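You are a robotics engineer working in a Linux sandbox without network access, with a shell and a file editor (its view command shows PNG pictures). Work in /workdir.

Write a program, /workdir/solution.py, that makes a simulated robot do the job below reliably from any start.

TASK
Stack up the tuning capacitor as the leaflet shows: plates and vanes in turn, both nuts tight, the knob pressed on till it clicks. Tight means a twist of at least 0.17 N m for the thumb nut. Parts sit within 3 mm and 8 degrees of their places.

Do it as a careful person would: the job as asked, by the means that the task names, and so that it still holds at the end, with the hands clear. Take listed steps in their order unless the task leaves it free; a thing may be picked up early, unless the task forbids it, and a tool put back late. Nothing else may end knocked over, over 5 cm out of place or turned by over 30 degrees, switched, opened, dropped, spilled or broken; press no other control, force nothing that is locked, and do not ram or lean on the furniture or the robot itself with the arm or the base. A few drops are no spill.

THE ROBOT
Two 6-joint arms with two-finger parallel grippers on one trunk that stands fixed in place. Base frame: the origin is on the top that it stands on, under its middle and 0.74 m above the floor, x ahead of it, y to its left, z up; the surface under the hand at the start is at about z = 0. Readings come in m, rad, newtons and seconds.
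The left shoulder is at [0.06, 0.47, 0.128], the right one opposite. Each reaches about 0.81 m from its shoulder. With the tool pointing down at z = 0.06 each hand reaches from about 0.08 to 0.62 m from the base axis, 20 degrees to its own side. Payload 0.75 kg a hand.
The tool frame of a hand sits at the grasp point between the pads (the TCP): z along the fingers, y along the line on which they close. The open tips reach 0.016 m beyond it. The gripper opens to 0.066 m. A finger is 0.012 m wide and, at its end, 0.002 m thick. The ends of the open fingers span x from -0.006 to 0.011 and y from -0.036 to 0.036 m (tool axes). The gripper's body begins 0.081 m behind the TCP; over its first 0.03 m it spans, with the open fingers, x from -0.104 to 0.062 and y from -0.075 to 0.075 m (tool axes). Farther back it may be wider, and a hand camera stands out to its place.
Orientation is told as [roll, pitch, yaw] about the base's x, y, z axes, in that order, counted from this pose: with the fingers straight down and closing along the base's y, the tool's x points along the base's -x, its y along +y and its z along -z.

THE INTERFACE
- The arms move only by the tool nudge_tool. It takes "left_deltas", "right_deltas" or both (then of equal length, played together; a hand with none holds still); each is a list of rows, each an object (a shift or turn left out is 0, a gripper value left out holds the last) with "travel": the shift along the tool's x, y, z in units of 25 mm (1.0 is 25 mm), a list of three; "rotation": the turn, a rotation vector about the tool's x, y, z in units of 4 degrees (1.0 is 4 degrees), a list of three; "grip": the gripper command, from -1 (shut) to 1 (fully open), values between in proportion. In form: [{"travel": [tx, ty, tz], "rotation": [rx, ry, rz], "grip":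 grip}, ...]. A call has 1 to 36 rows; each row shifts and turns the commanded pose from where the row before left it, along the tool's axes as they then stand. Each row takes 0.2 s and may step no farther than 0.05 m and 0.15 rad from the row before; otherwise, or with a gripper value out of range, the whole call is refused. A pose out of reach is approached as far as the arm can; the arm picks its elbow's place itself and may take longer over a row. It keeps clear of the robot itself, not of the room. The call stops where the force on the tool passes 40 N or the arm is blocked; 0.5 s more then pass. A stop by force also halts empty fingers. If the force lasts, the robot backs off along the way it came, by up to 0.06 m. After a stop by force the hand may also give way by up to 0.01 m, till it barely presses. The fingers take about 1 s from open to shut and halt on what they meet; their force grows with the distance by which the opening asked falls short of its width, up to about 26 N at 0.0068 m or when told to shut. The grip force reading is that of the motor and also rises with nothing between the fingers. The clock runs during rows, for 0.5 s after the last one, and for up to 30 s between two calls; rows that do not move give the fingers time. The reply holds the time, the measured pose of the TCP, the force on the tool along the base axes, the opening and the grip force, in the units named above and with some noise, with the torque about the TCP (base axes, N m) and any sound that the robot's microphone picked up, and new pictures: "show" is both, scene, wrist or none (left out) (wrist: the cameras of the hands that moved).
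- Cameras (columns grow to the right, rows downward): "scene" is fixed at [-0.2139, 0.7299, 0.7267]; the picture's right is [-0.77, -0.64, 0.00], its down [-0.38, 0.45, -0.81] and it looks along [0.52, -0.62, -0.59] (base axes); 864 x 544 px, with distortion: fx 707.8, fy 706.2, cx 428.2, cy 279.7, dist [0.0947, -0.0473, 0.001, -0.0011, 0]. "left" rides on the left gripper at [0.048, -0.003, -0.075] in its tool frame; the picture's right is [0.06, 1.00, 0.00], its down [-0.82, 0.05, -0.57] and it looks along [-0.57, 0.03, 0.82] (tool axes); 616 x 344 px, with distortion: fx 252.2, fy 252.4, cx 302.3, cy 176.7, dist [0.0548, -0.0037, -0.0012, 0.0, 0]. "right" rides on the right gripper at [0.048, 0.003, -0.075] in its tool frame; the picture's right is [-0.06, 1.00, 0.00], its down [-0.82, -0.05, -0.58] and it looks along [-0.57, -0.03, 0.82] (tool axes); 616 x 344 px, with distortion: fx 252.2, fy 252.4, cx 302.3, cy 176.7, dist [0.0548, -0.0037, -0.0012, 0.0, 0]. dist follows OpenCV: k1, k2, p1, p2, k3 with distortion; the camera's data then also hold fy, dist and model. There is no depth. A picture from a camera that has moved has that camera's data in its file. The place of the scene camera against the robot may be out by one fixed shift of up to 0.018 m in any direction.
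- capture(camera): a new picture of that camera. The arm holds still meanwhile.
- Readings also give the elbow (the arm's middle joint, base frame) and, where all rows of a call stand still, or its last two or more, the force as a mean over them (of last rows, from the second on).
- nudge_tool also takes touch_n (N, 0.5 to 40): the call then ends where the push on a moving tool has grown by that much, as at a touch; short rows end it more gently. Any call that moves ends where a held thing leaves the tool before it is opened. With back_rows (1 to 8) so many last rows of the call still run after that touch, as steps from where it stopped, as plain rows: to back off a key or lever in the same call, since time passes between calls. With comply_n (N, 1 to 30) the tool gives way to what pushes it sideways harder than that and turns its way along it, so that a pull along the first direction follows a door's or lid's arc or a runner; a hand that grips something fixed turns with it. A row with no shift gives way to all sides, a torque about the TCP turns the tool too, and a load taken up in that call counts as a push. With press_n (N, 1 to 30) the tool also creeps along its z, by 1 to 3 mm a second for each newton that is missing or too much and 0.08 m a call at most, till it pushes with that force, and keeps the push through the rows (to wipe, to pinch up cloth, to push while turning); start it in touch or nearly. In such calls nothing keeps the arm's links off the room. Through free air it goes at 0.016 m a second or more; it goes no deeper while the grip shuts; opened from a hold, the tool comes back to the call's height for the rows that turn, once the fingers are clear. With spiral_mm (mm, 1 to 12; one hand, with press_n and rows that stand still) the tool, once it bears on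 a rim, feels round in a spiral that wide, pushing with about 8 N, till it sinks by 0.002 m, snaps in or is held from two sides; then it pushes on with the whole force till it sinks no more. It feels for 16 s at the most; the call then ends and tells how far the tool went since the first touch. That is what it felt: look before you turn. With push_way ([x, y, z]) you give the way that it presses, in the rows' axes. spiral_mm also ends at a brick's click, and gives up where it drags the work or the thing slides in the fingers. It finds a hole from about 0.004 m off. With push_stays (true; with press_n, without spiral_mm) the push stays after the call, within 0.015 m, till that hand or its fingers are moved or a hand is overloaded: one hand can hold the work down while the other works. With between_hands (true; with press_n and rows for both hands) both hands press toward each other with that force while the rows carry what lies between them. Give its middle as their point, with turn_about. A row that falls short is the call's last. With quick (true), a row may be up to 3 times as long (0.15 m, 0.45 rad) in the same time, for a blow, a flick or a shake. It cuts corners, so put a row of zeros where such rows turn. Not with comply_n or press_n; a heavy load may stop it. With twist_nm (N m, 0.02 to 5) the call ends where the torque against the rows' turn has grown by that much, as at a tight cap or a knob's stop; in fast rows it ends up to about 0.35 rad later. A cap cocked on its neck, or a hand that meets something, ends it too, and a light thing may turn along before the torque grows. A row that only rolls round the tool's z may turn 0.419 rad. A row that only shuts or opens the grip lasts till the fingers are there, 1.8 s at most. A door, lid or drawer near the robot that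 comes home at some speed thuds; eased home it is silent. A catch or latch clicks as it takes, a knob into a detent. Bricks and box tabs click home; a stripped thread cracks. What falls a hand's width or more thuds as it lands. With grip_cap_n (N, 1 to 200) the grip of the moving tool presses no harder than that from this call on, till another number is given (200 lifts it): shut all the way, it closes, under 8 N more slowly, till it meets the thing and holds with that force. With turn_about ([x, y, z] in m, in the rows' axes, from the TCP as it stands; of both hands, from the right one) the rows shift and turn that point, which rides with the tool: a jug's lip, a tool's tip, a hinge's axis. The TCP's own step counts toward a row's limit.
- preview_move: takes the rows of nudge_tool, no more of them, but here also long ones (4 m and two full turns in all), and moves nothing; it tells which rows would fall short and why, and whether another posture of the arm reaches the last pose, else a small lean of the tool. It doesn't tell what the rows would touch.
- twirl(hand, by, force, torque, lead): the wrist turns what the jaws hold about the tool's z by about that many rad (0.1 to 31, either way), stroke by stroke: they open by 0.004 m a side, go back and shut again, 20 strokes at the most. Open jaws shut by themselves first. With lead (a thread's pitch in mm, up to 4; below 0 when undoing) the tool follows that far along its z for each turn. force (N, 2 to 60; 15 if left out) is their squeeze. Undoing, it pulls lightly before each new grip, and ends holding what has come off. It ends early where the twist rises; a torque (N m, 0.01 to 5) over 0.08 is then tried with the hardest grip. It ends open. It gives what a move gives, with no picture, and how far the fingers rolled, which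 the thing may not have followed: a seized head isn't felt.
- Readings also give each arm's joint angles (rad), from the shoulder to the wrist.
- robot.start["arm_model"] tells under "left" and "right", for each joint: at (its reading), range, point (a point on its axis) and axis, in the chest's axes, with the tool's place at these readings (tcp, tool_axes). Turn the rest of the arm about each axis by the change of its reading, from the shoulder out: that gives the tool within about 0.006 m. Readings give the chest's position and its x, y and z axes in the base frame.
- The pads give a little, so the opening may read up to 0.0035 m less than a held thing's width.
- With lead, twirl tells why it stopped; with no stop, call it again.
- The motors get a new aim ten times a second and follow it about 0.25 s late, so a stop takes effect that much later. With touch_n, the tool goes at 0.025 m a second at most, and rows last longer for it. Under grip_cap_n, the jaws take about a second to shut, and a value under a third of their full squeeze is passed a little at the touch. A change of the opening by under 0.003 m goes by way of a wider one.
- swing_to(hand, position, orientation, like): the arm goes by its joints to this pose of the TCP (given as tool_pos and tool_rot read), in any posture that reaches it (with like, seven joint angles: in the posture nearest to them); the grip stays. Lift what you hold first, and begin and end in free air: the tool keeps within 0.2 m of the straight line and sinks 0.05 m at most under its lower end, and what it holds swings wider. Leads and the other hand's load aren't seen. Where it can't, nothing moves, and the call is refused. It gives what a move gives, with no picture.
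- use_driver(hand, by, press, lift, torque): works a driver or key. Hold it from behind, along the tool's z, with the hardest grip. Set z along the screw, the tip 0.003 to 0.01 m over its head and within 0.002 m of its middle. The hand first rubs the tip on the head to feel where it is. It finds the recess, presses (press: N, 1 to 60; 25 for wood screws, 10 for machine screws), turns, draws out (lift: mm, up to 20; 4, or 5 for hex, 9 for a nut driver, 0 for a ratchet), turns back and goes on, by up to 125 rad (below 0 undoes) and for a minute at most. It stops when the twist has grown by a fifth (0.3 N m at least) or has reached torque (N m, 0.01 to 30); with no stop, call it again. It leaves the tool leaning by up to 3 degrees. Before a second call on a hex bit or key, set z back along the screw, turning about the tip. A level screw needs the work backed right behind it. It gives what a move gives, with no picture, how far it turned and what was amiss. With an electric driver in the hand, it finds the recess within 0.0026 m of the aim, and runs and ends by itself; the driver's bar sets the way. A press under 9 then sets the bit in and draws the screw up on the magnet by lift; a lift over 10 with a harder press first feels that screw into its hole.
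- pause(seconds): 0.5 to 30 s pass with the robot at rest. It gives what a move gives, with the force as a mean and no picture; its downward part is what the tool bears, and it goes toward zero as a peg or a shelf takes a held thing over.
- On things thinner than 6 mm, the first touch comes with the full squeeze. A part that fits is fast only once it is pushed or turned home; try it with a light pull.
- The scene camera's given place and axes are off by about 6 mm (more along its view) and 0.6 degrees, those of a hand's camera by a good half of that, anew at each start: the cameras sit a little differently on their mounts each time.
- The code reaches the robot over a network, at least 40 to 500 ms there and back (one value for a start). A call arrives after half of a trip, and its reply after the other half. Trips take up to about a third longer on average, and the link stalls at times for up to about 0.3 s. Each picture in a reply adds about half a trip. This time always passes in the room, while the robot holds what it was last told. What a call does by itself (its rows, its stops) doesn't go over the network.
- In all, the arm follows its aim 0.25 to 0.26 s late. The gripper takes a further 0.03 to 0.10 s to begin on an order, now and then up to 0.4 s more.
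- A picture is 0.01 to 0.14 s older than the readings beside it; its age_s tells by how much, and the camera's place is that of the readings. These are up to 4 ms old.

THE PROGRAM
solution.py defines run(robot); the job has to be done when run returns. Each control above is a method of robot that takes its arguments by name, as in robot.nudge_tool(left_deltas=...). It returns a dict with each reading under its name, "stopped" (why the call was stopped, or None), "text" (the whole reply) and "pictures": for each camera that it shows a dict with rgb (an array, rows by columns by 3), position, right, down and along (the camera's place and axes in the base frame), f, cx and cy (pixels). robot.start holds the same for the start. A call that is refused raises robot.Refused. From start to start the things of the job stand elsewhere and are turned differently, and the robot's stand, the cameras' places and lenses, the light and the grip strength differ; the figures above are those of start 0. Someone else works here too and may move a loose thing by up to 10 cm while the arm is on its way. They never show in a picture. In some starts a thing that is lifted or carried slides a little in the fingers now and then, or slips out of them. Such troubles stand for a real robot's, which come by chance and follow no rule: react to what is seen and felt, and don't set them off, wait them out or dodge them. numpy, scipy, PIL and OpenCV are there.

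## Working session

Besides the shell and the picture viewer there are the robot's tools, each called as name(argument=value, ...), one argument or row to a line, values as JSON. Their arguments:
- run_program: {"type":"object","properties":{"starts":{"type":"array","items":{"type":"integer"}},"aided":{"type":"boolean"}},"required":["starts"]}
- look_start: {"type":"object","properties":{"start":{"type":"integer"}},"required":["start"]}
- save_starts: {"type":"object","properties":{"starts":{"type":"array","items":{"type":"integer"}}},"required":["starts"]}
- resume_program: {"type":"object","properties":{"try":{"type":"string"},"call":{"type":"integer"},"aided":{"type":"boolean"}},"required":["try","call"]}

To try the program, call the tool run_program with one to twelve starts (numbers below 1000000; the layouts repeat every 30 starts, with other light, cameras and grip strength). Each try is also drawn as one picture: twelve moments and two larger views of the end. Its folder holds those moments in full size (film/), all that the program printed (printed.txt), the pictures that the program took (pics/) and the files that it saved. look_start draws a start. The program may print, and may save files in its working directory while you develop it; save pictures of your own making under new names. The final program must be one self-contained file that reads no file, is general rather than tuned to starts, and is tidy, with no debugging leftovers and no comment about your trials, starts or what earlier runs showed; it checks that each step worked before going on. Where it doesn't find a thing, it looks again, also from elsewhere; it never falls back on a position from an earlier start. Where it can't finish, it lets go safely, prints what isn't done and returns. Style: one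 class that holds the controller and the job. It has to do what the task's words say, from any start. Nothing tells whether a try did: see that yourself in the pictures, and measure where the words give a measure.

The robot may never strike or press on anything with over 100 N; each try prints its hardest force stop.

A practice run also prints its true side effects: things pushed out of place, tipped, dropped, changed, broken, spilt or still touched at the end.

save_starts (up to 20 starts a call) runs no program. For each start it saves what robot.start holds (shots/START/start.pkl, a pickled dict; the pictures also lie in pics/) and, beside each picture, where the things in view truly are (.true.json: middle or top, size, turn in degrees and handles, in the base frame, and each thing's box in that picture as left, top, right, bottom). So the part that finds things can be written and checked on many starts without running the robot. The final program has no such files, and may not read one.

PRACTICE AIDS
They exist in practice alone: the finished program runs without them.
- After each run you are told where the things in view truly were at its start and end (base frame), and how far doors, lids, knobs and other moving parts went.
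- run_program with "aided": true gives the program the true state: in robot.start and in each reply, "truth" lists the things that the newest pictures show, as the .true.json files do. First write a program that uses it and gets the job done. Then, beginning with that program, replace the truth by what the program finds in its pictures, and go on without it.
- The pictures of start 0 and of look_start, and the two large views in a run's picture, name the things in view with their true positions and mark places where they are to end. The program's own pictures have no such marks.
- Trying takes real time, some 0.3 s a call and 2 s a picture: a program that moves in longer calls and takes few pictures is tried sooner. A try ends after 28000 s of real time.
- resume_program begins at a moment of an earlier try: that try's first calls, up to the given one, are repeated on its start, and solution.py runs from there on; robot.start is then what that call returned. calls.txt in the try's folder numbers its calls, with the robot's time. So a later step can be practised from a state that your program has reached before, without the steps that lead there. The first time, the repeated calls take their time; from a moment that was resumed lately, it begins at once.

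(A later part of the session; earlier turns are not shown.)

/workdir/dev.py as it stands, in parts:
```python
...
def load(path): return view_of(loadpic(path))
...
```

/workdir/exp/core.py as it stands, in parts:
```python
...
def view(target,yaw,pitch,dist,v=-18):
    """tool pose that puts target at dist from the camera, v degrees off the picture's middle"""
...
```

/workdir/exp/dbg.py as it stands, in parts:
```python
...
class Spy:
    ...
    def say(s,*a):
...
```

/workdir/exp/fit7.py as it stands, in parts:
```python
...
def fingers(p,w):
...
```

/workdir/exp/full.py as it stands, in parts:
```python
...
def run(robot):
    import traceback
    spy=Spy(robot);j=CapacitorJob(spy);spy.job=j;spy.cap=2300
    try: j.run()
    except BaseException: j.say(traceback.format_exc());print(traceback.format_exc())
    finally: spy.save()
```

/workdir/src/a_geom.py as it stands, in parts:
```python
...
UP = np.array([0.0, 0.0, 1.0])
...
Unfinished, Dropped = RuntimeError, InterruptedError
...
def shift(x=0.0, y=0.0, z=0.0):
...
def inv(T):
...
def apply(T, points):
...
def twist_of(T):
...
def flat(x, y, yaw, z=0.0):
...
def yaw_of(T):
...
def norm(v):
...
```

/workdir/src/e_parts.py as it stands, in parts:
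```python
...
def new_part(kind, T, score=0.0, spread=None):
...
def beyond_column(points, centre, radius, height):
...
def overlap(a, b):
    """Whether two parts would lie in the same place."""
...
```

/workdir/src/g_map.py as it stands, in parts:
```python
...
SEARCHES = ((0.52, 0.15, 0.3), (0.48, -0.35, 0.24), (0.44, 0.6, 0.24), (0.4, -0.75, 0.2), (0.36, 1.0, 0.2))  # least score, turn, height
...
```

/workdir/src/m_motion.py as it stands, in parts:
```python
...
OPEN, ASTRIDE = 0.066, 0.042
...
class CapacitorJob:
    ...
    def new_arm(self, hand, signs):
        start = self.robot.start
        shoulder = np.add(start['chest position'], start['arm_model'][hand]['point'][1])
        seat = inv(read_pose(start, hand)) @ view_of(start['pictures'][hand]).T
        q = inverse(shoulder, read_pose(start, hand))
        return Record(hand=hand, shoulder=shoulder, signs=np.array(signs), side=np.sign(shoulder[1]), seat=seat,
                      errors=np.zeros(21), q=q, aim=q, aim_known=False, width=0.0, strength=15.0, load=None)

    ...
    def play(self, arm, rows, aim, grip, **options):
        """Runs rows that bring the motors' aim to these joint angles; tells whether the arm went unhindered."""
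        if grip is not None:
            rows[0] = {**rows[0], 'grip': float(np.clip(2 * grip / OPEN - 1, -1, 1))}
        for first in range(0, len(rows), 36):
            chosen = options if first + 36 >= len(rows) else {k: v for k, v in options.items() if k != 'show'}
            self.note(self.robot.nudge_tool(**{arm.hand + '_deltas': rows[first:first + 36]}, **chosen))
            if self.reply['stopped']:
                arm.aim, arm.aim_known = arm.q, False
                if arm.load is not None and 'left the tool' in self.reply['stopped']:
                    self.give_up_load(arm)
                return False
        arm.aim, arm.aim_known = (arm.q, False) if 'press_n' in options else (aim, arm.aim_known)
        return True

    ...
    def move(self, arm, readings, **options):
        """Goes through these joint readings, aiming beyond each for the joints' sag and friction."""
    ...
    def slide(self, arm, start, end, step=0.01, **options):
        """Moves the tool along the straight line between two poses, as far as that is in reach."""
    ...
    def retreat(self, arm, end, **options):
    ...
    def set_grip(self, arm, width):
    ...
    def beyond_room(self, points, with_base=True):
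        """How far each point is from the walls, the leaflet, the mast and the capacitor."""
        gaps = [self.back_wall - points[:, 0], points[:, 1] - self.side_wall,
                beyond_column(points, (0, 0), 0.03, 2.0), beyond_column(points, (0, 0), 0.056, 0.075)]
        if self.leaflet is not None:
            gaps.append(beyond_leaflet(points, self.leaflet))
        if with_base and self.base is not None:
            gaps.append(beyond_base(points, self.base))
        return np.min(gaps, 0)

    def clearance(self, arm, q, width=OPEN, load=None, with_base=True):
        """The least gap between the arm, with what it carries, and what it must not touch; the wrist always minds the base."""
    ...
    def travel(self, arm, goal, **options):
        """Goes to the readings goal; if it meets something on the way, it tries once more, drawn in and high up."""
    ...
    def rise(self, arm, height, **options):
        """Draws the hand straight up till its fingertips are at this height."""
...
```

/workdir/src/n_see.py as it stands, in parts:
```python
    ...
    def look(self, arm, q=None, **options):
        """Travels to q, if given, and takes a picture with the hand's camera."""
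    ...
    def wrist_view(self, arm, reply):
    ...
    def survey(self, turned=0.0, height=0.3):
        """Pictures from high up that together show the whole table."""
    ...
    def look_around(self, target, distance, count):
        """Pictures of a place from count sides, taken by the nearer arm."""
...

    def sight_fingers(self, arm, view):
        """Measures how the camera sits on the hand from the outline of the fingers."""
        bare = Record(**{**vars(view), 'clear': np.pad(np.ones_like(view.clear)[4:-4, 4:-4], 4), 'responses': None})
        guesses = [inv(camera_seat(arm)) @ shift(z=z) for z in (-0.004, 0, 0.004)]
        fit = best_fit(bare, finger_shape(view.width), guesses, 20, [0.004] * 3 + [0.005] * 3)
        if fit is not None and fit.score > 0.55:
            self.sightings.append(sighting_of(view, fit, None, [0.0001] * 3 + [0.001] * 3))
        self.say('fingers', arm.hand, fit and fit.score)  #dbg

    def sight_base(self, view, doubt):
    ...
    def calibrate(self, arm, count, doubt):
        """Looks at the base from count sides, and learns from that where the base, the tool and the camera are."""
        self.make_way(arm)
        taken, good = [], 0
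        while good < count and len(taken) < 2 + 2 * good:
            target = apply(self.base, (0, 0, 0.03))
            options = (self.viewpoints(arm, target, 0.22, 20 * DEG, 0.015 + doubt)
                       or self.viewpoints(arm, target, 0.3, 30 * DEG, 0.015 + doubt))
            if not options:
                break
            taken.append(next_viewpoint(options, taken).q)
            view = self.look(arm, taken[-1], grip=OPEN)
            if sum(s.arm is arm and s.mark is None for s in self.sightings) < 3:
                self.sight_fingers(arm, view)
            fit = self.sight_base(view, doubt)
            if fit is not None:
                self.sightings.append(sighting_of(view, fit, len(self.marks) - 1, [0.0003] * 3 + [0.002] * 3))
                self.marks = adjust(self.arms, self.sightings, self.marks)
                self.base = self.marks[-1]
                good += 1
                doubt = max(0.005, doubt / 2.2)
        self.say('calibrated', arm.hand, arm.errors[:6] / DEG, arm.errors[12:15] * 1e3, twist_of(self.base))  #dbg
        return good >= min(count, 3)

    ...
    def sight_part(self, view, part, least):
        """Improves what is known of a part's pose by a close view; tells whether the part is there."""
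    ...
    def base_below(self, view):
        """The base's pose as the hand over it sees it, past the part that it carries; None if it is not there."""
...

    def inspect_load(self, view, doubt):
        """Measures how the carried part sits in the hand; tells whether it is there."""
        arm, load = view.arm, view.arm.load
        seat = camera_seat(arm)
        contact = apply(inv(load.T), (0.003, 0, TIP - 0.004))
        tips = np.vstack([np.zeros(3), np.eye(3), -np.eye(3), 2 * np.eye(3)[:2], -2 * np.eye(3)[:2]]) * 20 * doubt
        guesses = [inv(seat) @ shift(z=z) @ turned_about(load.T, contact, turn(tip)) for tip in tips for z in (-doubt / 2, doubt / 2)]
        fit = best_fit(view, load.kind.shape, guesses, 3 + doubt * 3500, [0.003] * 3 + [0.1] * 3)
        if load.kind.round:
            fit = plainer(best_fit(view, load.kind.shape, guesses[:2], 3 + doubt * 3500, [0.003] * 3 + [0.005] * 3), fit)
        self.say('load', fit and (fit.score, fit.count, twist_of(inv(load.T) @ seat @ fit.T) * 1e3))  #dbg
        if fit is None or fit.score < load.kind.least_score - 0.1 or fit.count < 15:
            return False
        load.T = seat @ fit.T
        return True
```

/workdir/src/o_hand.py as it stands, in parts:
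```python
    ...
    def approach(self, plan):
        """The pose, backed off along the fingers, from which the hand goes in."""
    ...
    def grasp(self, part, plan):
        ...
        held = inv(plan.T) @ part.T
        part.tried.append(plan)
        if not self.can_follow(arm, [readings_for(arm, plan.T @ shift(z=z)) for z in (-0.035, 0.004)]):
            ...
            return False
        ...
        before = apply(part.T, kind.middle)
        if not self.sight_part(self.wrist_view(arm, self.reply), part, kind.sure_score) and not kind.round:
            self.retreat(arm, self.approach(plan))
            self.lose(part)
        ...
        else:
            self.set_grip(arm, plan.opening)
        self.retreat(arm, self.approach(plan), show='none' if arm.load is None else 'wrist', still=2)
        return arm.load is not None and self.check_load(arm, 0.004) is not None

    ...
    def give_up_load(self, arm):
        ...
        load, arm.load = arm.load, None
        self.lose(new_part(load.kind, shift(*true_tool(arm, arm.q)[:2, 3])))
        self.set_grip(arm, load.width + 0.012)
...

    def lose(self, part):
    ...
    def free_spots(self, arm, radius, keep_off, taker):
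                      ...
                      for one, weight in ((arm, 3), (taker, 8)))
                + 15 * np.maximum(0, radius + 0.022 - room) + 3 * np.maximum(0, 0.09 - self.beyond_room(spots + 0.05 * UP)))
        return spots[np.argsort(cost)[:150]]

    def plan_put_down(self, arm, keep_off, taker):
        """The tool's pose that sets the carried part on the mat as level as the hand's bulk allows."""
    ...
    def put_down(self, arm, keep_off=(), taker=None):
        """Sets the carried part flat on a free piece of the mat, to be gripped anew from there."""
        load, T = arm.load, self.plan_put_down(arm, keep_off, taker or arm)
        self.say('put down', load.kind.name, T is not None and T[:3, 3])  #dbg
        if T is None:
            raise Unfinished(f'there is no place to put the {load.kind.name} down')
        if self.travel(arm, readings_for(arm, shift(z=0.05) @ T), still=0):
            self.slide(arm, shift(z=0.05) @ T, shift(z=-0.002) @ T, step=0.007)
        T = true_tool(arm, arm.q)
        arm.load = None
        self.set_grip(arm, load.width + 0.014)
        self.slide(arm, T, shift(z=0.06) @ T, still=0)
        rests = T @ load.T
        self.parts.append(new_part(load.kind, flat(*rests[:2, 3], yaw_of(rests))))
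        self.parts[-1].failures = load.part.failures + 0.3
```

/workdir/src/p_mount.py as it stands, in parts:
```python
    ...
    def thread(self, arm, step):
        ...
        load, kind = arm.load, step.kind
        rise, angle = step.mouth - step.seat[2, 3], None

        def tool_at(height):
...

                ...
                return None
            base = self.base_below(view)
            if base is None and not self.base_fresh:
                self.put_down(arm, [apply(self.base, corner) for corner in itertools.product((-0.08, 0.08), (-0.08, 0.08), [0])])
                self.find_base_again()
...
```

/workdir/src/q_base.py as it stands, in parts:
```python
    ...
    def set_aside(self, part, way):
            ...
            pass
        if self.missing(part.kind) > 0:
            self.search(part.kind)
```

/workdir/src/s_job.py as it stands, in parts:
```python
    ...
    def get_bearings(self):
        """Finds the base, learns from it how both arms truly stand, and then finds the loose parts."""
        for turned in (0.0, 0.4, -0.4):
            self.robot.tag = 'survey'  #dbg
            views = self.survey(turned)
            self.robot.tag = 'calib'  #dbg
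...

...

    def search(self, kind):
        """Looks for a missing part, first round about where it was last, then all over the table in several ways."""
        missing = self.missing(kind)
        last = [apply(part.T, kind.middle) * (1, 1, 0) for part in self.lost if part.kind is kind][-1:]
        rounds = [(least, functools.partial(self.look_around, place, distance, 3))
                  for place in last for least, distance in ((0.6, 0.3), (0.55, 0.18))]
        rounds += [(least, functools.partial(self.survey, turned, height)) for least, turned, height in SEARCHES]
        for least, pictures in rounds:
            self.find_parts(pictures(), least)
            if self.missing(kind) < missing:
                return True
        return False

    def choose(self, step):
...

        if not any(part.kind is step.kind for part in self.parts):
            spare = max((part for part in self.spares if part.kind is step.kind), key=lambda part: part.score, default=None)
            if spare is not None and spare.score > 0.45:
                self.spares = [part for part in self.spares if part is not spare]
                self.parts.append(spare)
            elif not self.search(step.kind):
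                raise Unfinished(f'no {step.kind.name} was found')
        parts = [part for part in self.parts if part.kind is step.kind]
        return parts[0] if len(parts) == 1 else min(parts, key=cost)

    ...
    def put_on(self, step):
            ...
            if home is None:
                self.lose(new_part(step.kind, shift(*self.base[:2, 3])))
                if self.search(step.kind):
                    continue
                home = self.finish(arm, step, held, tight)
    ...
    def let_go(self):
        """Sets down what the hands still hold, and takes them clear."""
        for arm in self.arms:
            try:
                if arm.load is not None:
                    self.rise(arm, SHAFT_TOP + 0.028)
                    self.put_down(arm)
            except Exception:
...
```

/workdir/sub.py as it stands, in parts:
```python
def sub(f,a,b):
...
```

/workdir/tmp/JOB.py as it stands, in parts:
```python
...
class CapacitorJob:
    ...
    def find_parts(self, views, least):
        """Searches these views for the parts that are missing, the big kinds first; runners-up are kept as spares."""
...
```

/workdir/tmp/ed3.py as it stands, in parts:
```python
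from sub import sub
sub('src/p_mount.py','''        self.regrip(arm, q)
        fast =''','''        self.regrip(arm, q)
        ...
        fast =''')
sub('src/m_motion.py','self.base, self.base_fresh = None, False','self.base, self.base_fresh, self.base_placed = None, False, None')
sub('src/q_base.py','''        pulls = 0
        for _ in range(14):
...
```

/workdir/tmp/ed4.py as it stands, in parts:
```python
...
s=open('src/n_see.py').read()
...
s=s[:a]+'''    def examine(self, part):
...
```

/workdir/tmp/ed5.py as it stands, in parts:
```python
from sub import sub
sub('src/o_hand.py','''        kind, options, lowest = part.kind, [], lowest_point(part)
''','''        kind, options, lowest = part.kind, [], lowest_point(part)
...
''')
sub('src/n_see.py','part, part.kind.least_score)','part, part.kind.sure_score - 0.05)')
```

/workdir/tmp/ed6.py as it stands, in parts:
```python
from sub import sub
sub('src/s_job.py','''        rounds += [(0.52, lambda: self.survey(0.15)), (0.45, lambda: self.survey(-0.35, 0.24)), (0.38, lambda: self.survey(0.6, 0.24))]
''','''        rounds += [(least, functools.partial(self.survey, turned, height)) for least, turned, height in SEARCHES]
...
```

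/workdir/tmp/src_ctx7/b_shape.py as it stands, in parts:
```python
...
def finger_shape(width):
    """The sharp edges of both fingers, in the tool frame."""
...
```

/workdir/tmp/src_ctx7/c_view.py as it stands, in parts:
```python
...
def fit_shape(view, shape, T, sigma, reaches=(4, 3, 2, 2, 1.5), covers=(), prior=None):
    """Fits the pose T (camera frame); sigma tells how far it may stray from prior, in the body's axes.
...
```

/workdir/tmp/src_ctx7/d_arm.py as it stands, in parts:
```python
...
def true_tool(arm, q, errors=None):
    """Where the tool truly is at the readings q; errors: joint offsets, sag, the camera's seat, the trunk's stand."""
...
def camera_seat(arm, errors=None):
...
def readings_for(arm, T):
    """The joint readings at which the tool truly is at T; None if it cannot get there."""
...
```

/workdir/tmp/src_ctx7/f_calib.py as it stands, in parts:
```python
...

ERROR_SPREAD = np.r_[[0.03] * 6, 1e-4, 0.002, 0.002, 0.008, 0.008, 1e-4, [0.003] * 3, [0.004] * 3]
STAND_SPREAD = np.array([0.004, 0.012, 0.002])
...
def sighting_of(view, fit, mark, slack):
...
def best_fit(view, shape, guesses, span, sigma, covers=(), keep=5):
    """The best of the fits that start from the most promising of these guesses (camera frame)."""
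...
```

```bash
cd /workdir; awk '$1>=175 && $1<=215' runs/027_start6/trace.txt | grep -v " locate \| found [^p]" | sed -e 's/; the commanded pose.*//' | cut -c1-150; echo; awk '$1>=89 && $1<=135' runs/027_start10/trace.txt | grep -v " locate \| found [^p]" | sed -e 's/; the commanded pose.*//'| cut -c1-150; python3 pm.py 0.8 4 027_start6 179 183 184 198 202 027_start10 93 101 105 116 118 120
```

```text
175 545s below (0.85 297 [1.0 0.8 0.3 -0.0 -1.5 2.5])
175 545s SEAT vane 0.78 143 [0.2 0.3 -0.5 -6.6 10.7 2.0] 0.0510 (0.78 0.77 0.51 0.51 0.53 0.49 0.40 0.28 0.30 0.18 0.19 0.15 0.13 0.10 0.0700 0.0800 0
175 545s TRUTH ((notched [315.0 8.0 53.0] -100.00 0) (brass v [287.0 -1.0 53.0] -100.00 0))
175 545s ===== 6 plate 0
175 545s grasp left 1 0.66 0.96 10.79
177 552s grasp left 3 1.47 1.72 11.03
180 559s settle 1 [0.4 -1.3 -1.3]
181 562s at grasp [0.1623 -0.3839 -0.2255] [0.4 0.5 0.8 3.8 3.7 -4.0] (-3.30 2.70 11.60)
182 564s shut 0.0432 0.0443
183 565s STOPPED stopped in row 2 (left hand): the force on the tool passed its limit at 40 N (the readings are from after the stop)
183 565s LOST plate [0.3251 0.4478 0.0000]
186 572s ===== 6 plate 1
190 587s found plate 5 ((0.93 [0.2921 0.4633 0.0138]))
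190 587s grasp left 1 0.57 1.06 9.37
191 592s grasp left 3 1.39 1.55 9.67
194 599s settle 1 [-1.1 -1.1 -1.3]
195 602s at grasp [0.0938 -0.2288 -0.2480] [0.6 -0.1 0.5 5.0 1.2 2.4] (-1.50 2.50 11.00)
196 604s shut 0.0432 0.0443
197 605s STOPPED stopped in row 3 (left hand): the held thing left the tool
197 605s LOST plate [0.3296 0.4575 0.0000]
200 611s ===== 6 plate 2
204 627s found plate 5 ((0.97 [0.2944 0.4676 0.0115]))
204 627s grasp left 1 0.28 0.77 10.60
205 633s grasp left 3 1.09 1.24 4.70
209 642s settle 2 [-0.0859 -0.3448 -0.4470]
210 645s at grasp [0.3073 -0.2750 -0.0798] [-0.4 0.6 -0.5 0.1 -3.6 -1.6] (-2.10 1.10 11.00)
211 647s shut 0.0437 0.0443
212 650s load (0.80 118 [-0.2 0.0 -0.9 13.4 -0.2 3.0])
214 657s load (0.79 117 [-0.0 0.0 -0.1 -11.4 -5.5 -2.4])
214 657s below (0.92 30 [-0.3 -0.7 -0.2 -2.5 0.0 1.8])

89 342s below (0.78 318 [-0.3 0.4 0.6 2.3 -0.6 2.6])
89 342s SEAT vane 0.81 146 [0.0 0.1 0.5 -8.6 18.5 9.7] 0.0560 (0.81 0.80 0.79 0.55 0.45 0.35 0.31 0.22 0.15 0.16 0.22 0.17 0.21 0.19 0.21 0.15 0.15 0.
89 342s TRUTH ((notched [268.0 -54.0 29.0] 152.00 0) (brass v [267.0 -25.0 29.0] 153.00 0))
89 342s ===== 2 plate 0
89 342s grasp right 1 0.20 0.82 7.76
89 342s grasp left 2 0.30 0.94 4.85
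89 342s grasp left 2 0.41 1.41 6.78
89 342s grasp right 1 0.20 0.82 7.76
90 347s grasp right 1 0.24 1.36 9.07
94 357s settle 2 [-0.3658 0.4397 0.7972]
95 359s at grasp [0.0112 0.1206 -0.0649] [-0.7 3.5 -5.1 -17.7 -6.2 -1.7] (0.50 -1.10 8.00)
95 359s shut 0.0563 0.0443
97 364s ===== 2 plate 1
97 364s grasp right 18 2.24 6.51 9.18
97 364s grasp left 2 0.30 0.94 4.85
97 364s grasp left 2 0.41 1.41 6.78
97 364s grasp left 2 0.30 0.94 4.85
99 375s grasp left 2 0.32 0.67 5.41
102 382s settle 1 [-0.3839 0.2247 0.9227]
103 384s at grasp [-0.0390 -0.0216 -0.0518] [0.9 -1.2 -1.0 1.2 3.7 0.8] (-1.20 1.50 8.70)
104 386s shut 0.0439 0.0443
105 388s STOPPED stopped in row 10 (left hand): the held thing left the tool
105 388s LOST plate [0.5275 0.3262 0.0000]
108 394s ===== 2 plate 2
108 394s grasp right 18 2.24 6.60 9.18
108 394s grasp left 2 0.41 1.66 6.78
108 394s grasp left 2 0.41 1.66 6.78
109 405s grasp left 2 0.45 2.14 7.39
112 412s settle 1 [-0.6333 0.9258 -0.9532]
113 415s STOPPED stopped in row 9 (left hand): the force on the tool passed its limit at 42 N (the readings are from after the stop)
114 416s at grasp [0.1137 0.5920 -0.3730] [0.3 0.5 -8.8 4.8 2.9 -4.0] (0.60 1.10 -0.70)
114 416s shut 0.0546 0.0443
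116 421s ===== 2 plate 3
116 421s grasp right 18 2.24 6.60 9.18
116 421s grasp left 3 4.27 6.50 14.55
116 421s grasp left 3 4.27 6.50 14.55
117 433s grasp left 3 4.26 6.06 14.59
121 443s settle 2 [-0.0842 0.4282 -0.4634]
122 446s at grasp [0.1179 -0.2005 -0.0803] [-0.7 -0.1 -2.8 -3.9 2.2 2.9] (-4.50 3.50 20.70)
123 448s shut 0.0435 0.0443
124 451s load (0.86 116 [-0.7 0.1 1.6 -15.5 26.0 -6.2])
126 457s load (0.83 115 [0.6 0.1 -1.9 35.0 -30.0 7.1])
126 457s below (0.89 50 [0.6 0.0 -0.2 0.2 -2.8 5.9])
129 465s settle 3 [0.0756 0.4566 -0.2545 -0.0069 0.2904 -0.1620]
129 465s over [-0.1 -0.2 6.4 -0.1 0.0 5.8]
130 468s load (0.84 115 [-0.0 0.1 2.1 -9.9 75.2 -6.6])
130 468s plunged [1.9 -0.1 -9.9 1.7 -0.8 -15.1] 0.0758 (-2.90 6.00 -0.80)
131 471s put down plate [0.0898 0.1224 0.0209]
135 482s ===== 2 plate 4
135 482s grasp right 18 2.24 6.60 9.18
135 482s grasp left 2 0.0000 0.64 0.0000
135 482s grasp left 2 0.0000 0.64 0.0000
```

View /workdir/tmp/m1.png

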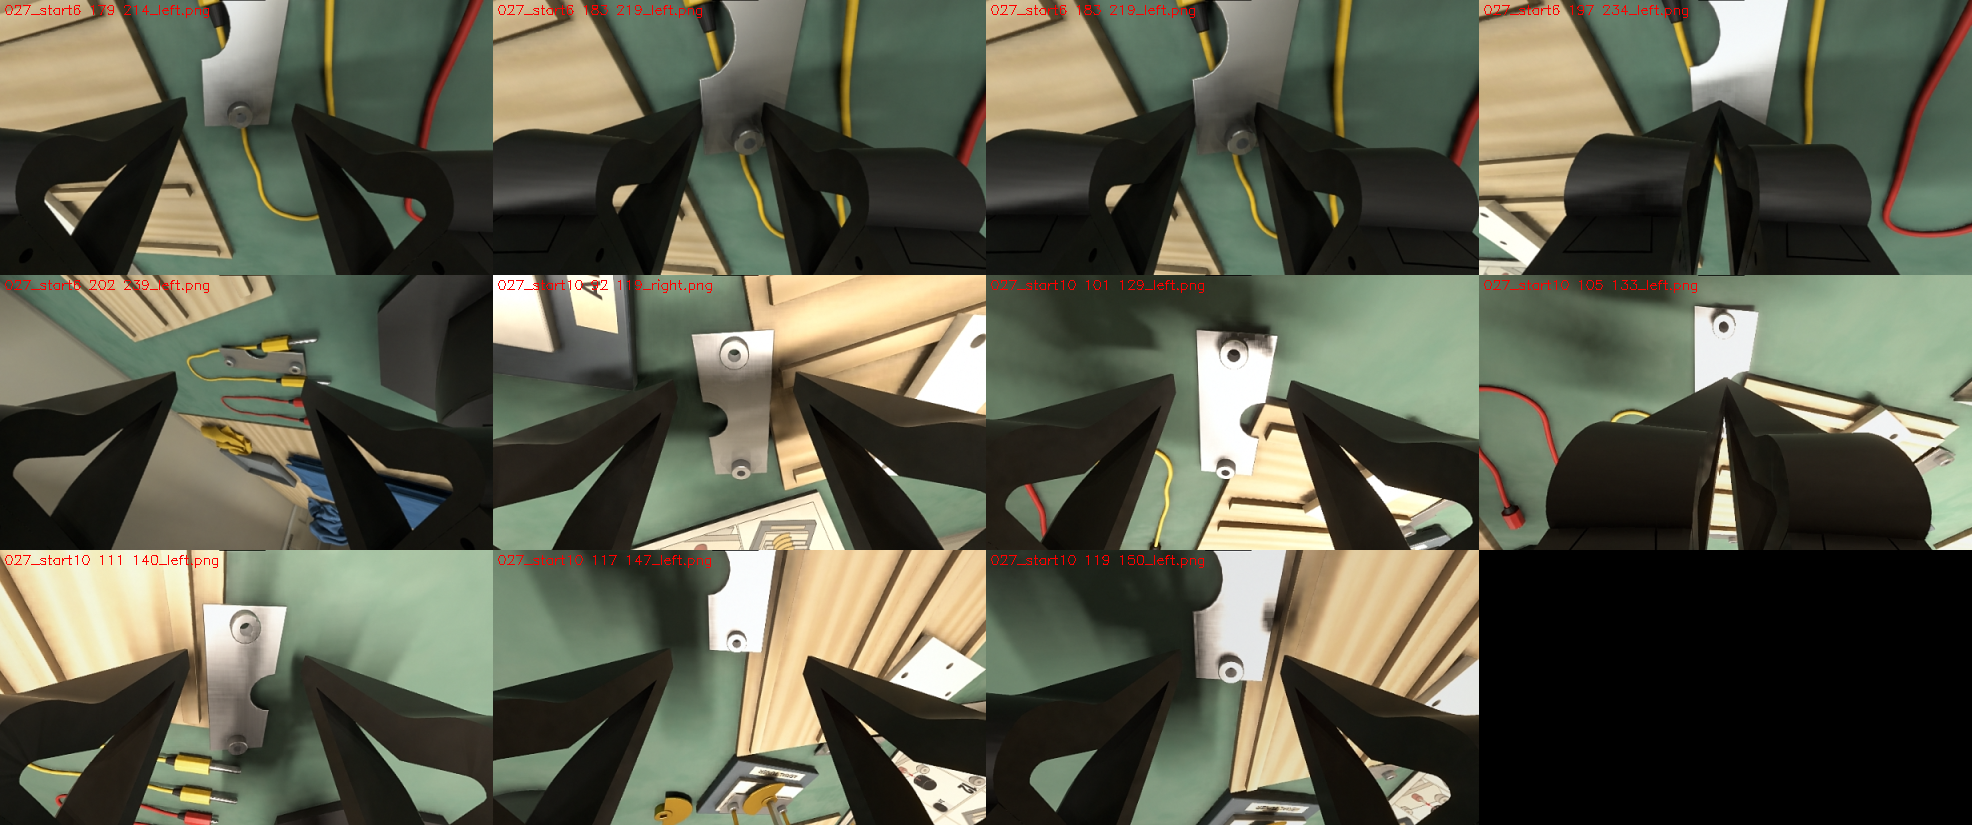

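```bash
cd /workdir; grep -c "" /dev/null; for r in $(ls runs | grep -E '^02[3567]_'); do grep -H "left the tool\|thud" runs/$r/trace.txt | sed -e 's/runs\///; s/\/trace.txt//' | cut -c1-110; done; grep -n "def new_part" -A6 src/*.py | cut -d- -f3-; grep -n "^SEARCHES\|^SURVEY" -A1 src/*.py | cut -c1-220
```

```text
0
023_start0:138 476s STOPPED stopped in row 4 (right hand): the held thing left the tool; the commanded pose is
023_start18:145 539s STOPPED stopped in row 9 (right hand): the held thing left the tool; the commanded pose i
025_start18:226 783s STOPPED stopped in row 9 (right hand): the held thing left the tool; the commanded pose i
025_start3:169 559s STOPPED stopped in row 10 (left hand): the held thing left the tool; the commanded pose is
026_start14:57 260s SOUND heard thud
026_start14:57 260s STOPPED stopped in row 8 (right hand): the held thing left the tool; the commanded pose is
027_start1:263 784s SOUND heard thud
027_start1:423 1229s STOPPED stopped in row 8 (left hand): the held thing left the tool; the commanded pose is
027_start10:105 388s STOPPED stopped in row 10 (left hand): the held thing left the tool; the commanded pose i
027_start6:197 605s STOPPED stopped in row 3 (left hand): the held thing left the tool; the commanded pose is 
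src/e_parts.py:58:def new_part(kind, T, score=0.0, spread=None):
    return Record(kind=kind, T=T, score=score, spread=spread, views=[], tried=[], failures=0, refusals=0)


def lowest_point(part):
    return apply(part.T, part.kind.points)[:, 2].min() - 0.0032 * (part.kind is PLATE)

src/g_map.py:7:SURVEY = ((0.22, 0.4, -2.62), (0.38, 0.4, -2.62), (0.3, 0.1, -1.05), (0.45, 0.4, 0.52), (0.38, 0.4, 1.05), (0.38, 0.2, 2.09))
src/g_map.py:8:SEARCHES = ((0.52, 0.15, 0.3), (0.48, -0.35, 0.24), (0.44, 0.6, 0.24), (0.4, -0.75, 0.2), (0.36, 1.0, 0.2))  # least score, turn, height
src/g_map.py-9-
```

```bash
cd /workdir; cp -r src tmp/src_ctx9; cat > tmp/ed90.py <<'E'
from sub import sub
sub('src/n_see.py','''    def sight_fingers(self, arm, view):
        """Measures how the camera sits on the hand from the outline of the fingers."""
        bare = Record(**{**vars(view), 'clear': np.pad(np.ones_like(view.clear)[4:-4, 4:-4], 4), 'responses': None})
        guesses = [inv(camera_seat(arm)) @ shift(z=z) for z in (-0.004, 0, 0.004)]
        fit = best_fit(bare, finger_shape(view.width), guesses, 20, [0.004] * 3 + [0.005] * 3)
        if fit is not None and fit.score > 0.55:
            self.sightings.append(sighting_of(view, fit, None, [0.0001] * 3 + [0.001] * 3))
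        self.say('fingers', arm.hand, fit and fit.score)  #dbg
''','''    def sight_fingers(self, view):
        """Measures how the camera sits on the hand from the outline of the open fingers."""
        arm, shape, given = view.arm, finger_shape(view.width), inv(view.arm.seat)
        bare = Record(**{**vars(view), 'clear': np.pad(np.ones_like(view.clear)[4:-4, 4:-4], 4), 'responses': None})
        guesses = [shift(x, y, z) @ given for x, y in itertools.product((-0.006, 0, 0.006), repeat=2)
                   for z in np.arange(-10, 11) * 0.0025]
        fits = [fit_shape(bare, shape, T, [0.01] * 3 + [0.005] * 3, (5, 4, 3, 2, 2, 1.5), prior=given)
                for T in search(bare, shape, guesses, 10, 8)]
        fit = max(fits, key=lambda fit: fit.score)
        if fit.score > max(0.6, arm.seat_score):
            arm.errors[12:18], arm.seat_score = twist_of(inv(fit.T) @ given), fit.score
            self.sightings = [s for s in self.sightings if s.arm is not arm or s.mark is not None]
            self.sightings.append(sighting_of(view, fit, None, [0.00006] * 3 + [0.0006] * 3))
        self.say('fingers', arm.hand, fit.score, twist_of(inv(fit.T) @ given) * 1e3)  #dbg
''')
sub('src/n_see.py','''            if sum(s.arm is arm and s.mark is None for s in self.sightings) < 3:
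                self.sight_fingers(arm, view)
''','''            if arm.seat_score < 0.88:
                self.sight_fingers(view)
''')
sub('src/m_motion.py','''errors=np.zeros(21), q=q, aim=q,''','''seat_score=0.0, errors=np.zeros(21), q=q, aim=q,''')
sub('src/f_calib.py','''[0.003] * 3, [0.004] * 3]''','''[0.005] * 3, [0.004] * 3]''')
sub('src/s_job.py','''        for turned in (0.0, 0.4, -0.4):
            self.robot.tag = 'survey'  #dbg
''','''        for arm in self.arms:
            self.sight_fingers(self.look(arm, grip=OPEN))
        for turned in (0.0, 0.4, -0.4):
            self.robot.tag = 'survey'  #dbg
''')
# falling short
sub('src/m_motion.py','''            if self.reply['stopped']:
                arm.aim, arm.aim_known = arm.q, False
                if arm.load is not None and 'left the tool' in self.reply['stopped']:
''','''            if self.reply['stopped'] or 'out of reach' in self.reply['text']:
                if not self.reply['stopped']: self.say('SHORT', [line for line in self.reply['text'].split('\\n') if 'out of reach' in line])  #dbg
                arm.aim, arm.aim_known = arm.q, False
                if arm.load is not None and 'left the tool' in (self.reply['stopped'] or ''):
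''')
sub('src/m_motion.py','''beyond_column(points, (0, 0), 0.03, 2.0), beyond_column(points, (0, 0), 0.056, 0.075)]''',
 '''beyond_column(points, (0, 0), 0.04, 2.0), beyond_column(points, (0, 0), 0.056, 0.075)]''')
sub('src/o_hand.py','''                + 15 * np.maximum(0, radius + 0.022 - room) + 3 * np.maximum(0, 0.09 - self.beyond_room(spots + 0.05 * UP)))
''','''                + 15 * np.maximum(0, radius + 0.022 - room) + 3 * np.maximum(0, 0.09 - self.beyond_room(spots + 0.05 * UP))
                + 5 * np.maximum(0, 0.17 - np.linalg.norm(spots, axis=1)) + 5 * np.maximum(0, 0.08 - spots[:, 0]))
''')
sub('src/o_hand.py','''        load, T = arm.load, self.plan_put_down(arm, keep_off, taker or arm)
        self.say('put down', load.kind.name, T is not None and T[:3, 3])  #dbg
        if T is None:
            raise Unfinished(f'there is no place to put the {load.kind.name} down')
        if self.travel(arm, readings_for(arm, shift(z=0.05) @ T), still=0):
            self.slide(arm, shift(z=0.05) @ T, shift(z=-0.002) @ T, step=0.007)
        T = true_tool(arm, arm.q)
        arm.load = None
        self.set_grip(arm, load.width + 0.014)
        self.slide(arm, T, shift(z=0.06) @ T, still=0)
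        rests = T @ load.T
        self.parts.append(new_part(load.kind, flat(*rests[:2, 3], yaw_of(rests))))
        self.parts[-1].failures = load.part.failures + 0.3
''','''        load, keep_off = arm.load, list(keep_off)
        for _ in range(4):
            goal = self.plan_put_down(arm, keep_off, taker or arm)
            self.say('put down', load.kind.name, goal is not None and goal[:3, 3])  #dbg
            if goal is None:
                break
            if self.travel(arm, readings_for(arm, shift(z=0.05) @ goal), still=0):
                self.slide(arm, shift(z=0.05) @ goal, shift(z=-0.002) @ goal, step=0.007)
            T = true_tool(arm, arm.q)
            if norm(T[:3, 3] - goal[:3, 3]) < 0.022:
                arm.load, rests = None, T @ load.T
                self.set_grip(arm, load.width + 0.014)
                self.rise(arm, T[2, 3] + 0.045, still=0)
                self.parts.append(new_part(load.kind, flat(*rests[:2, 3], yaw_of(rests))))
                self.parts[-1].failures = load.part.failures + 0.3
                return
            keep_off.append(goal[:3, 3] * (1, 1, 0))
            self.rise(arm, 0.1)
        raise Unfinished(f'there is no place to put the {load.kind.name} down')
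''')
# empty grasps
sub('src/o_hand.py','''        else:
            self.set_grip(arm, plan.opening)
        self.retreat(arm, self.approach(plan), show''','''        else:
            if arm.width < 0.004 and (not seen or part.score < 0.75):
                self.lose(part)
            self.set_grip(arm, plan.opening)
        self.retreat(arm, self.approach(plan), show''')
sub('src/o_hand.py','''        if not self.sight_part(self.wrist_view(arm, self.reply), part, kind.sure_score) and not kind.round:
''','''        seen = self.sight_part(self.wrist_view(arm, self.reply), part, kind.sure_score)
        if not seen and not kind.round:
''')
sub('src/e_parts.py','''failures=0, refusals=0)''','''failures=0, refusals=0, sought=False)''')
sub('src/s_job.py','''    def search(self, kind):
        """Looks for a missing part, first round about where it was last, then all over the table in several ways."""
        missing = self.missing(kind)
        last = [apply(part.T, kind.middle) * (1, 1, 0) for part in self.lost if part.kind is kind][-1:]
        rounds = [(least, functools.partial(self.look_around, place, distance, 3))
                  for place in last for least, distance in ((0.6, 0.3), (0.55, 0.18))]
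        rounds += [(least, functools.partial(self.survey, turned, height)) for least, turned, height in SEARCHES]
        for least, pictures in rounds:
            self.find_parts(pictures(), least)
            if self.missing(kind) < missing:
                return True
        return False
''','''    def finds_more(self, kind, views, least):
        missing = self.missing(kind)
        self.find_parts(views, least)
        return self.missing(kind) < missing

    def search_nearby(self, kind):
        """Looks for a missing part round about where one went missing; tells whether one was found."""
        for part in self.lost[::-1]:
            if part.kind is kind and not part.sought and part.score > 0.7:
                part.sought, place = True, apply(part.T, kind.middle) * (1, 1, 0)
                for least, distance in ((0.62, 0.3), (0.58, 0.18)):
                    if self.finds_more(kind, self.look_around(place, distance, 3), least):
                        return True
        return False

    def take_spare(self, kind):
        """Counts the best runner-up of the searches as a part, to be looked at closely; tells whether there was one."""
        spares = [part for part in self.spares if part.kind is kind and part.score > 0.5
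                  and not any(overlap(part, other) for other in self.lost)]
        if spares:
            self.parts.append(max(spares, key=lambda part: part.score))
            self.spares = [part for part in self.spares if part is not self.parts[-1]]
        return bool(spares)

    def search_table(self, kind):
        """Looks for a missing part all over the table in several ways; tells whether one was found."""
        return any(self.finds_more(kind, self.survey(turned, height), least) for least, turned, height in SEARCHES)
''')
sub('src/s_job.py','''        if not any(part.kind is step.kind for part in self.parts):
            spare = max((part for part in self.spares if part.kind is step.kind), key=lambda part: part.score, default=None)
            if spare is not None and spare.score > 0.45:
                self.spares = [part for part in self.spares if part is not spare]
                self.parts.append(spare)
            elif not self.search(step.kind):
                raise Unfinished(f'no {step.kind.name} was found')
        parts = [part for part in self.parts if part.kind is step.kind]
''','''        kind = step.kind
        if not (any(part.kind is kind for part in self.parts)
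                or self.search_nearby(kind) or self.take_spare(kind) or self.search_table(kind)):
            raise Unfinished(f'no {kind.name} was found')
        parts = [part for part in self.parts if part.kind is kind]
''')
sub('src/s_job.py','''                self.lose(new_part(step.kind, shift(*self.base[:2, 3])))
                if self.search(step.kind):
''','''                self.lose(new_part(step.kind, shift(*self.base[:2, 3]), 1.0))
                if self.search_nearby(step.kind) or self.search_table(step.kind):
''')
sub('src/q_base.py','''        if self.missing(part.kind) > 0:
            self.search(part.kind)''','''        if self.missing(part.kind) > 0:
            self.search_nearby(part.kind)''')
sub('src/o_hand.py','''self.lose(new_part(load.kind, shift(*true_tool(arm, arm.q)[:2, 3])))''','''self.lose(new_part(load.kind, shift(*true_tool(arm, arm.q)[:2, 3]), 1.0))''')
# base hidden by the load
sub('src/p_mount.py','''            base = self.base_below(view)
            if base is None and not self.base_fresh:
''','''            below = self.base_below(view)
            if below is None and base is None:
                below = self.base_beside(arm, tool_at(0.04))
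                self.retreat(arm, tool_at(0.011))
            base = base if below is None else below
            if base is None and not self.base_fresh:
''')
sub('src/p_mount.py','''rise, angle = step.mouth - step.seat[2, 3], None
''','''rise, angle, base = step.mouth - step.seat[2, 3], None, None
''')
sub('src/n_see.py','''    def inspect_load(self, view, doubt):''','''    def base_beside(self, arm, above):
        """The base's pose, seen from beside the pose above, for a carried part may hide it; the hand ends at above."""
        seen = None
        self.retreat(arm, above, still=0)
        for aside in (0.08, -0.08):
            q = readings_for(arm, shift(z=0.02) @ above @ shift(y=aside))
            if seen is None and q is not None and self.clearance(arm, q, arm.width, arm.load) > 0.008:
                self.move(arm, [q], still=3, show='wrist')
                seen = self.base_below(self.wrist_view(arm, self.reply))
                self.retreat(arm, above, still=0)
        return seen

    def inspect_load(self, view, doubt):''')
E
python3 tmp/ed90.py; grep -n "functools" src/*.py; grep -n "def twist\b\|def twist(\|def twist_of" -A4 src/a_geom.py; cat sub.py b.sh
```

```text
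src/a_geom.py:3:import functools
59:def twist(v):
60-    return pose(turn(v[3:]), v[:3])
61-
62-
63:def twist_of(T):
64-    return np.r_[T[:3, 3], turn_of(T)]
65-
66-
67-def flat(x, y, yaw, z=0.0):
def sub(f,a,b):
    f='/workdir/src/'+f if '/' not in f else f
    s=open(f).read(); assert s.count(a)==1,(f,s.count(a),a); open(f,'w').write(s.replace(a,b))
#!/bin/bash
cd /workdir; cat src/*.py exp/dbg.py exp/$1.py > solution.py; python3 -m py_compile solution.py
```

```bash
cd /workdir; sed -i '/^import functools/d' src/a_geom.py; sed -i 's/not part.sought and part.score > 0.7:/not part.sought and part.score > 0.55:/' src/s_job.py; sed -i 's/spy.cap=2300/spy.cap=2800/' exp/full.py; grep -n functools src/*.py; ./b.sh full; python3 -m pyflakes solution.py 2>/dev/null | head
```

```text
(no output)
```

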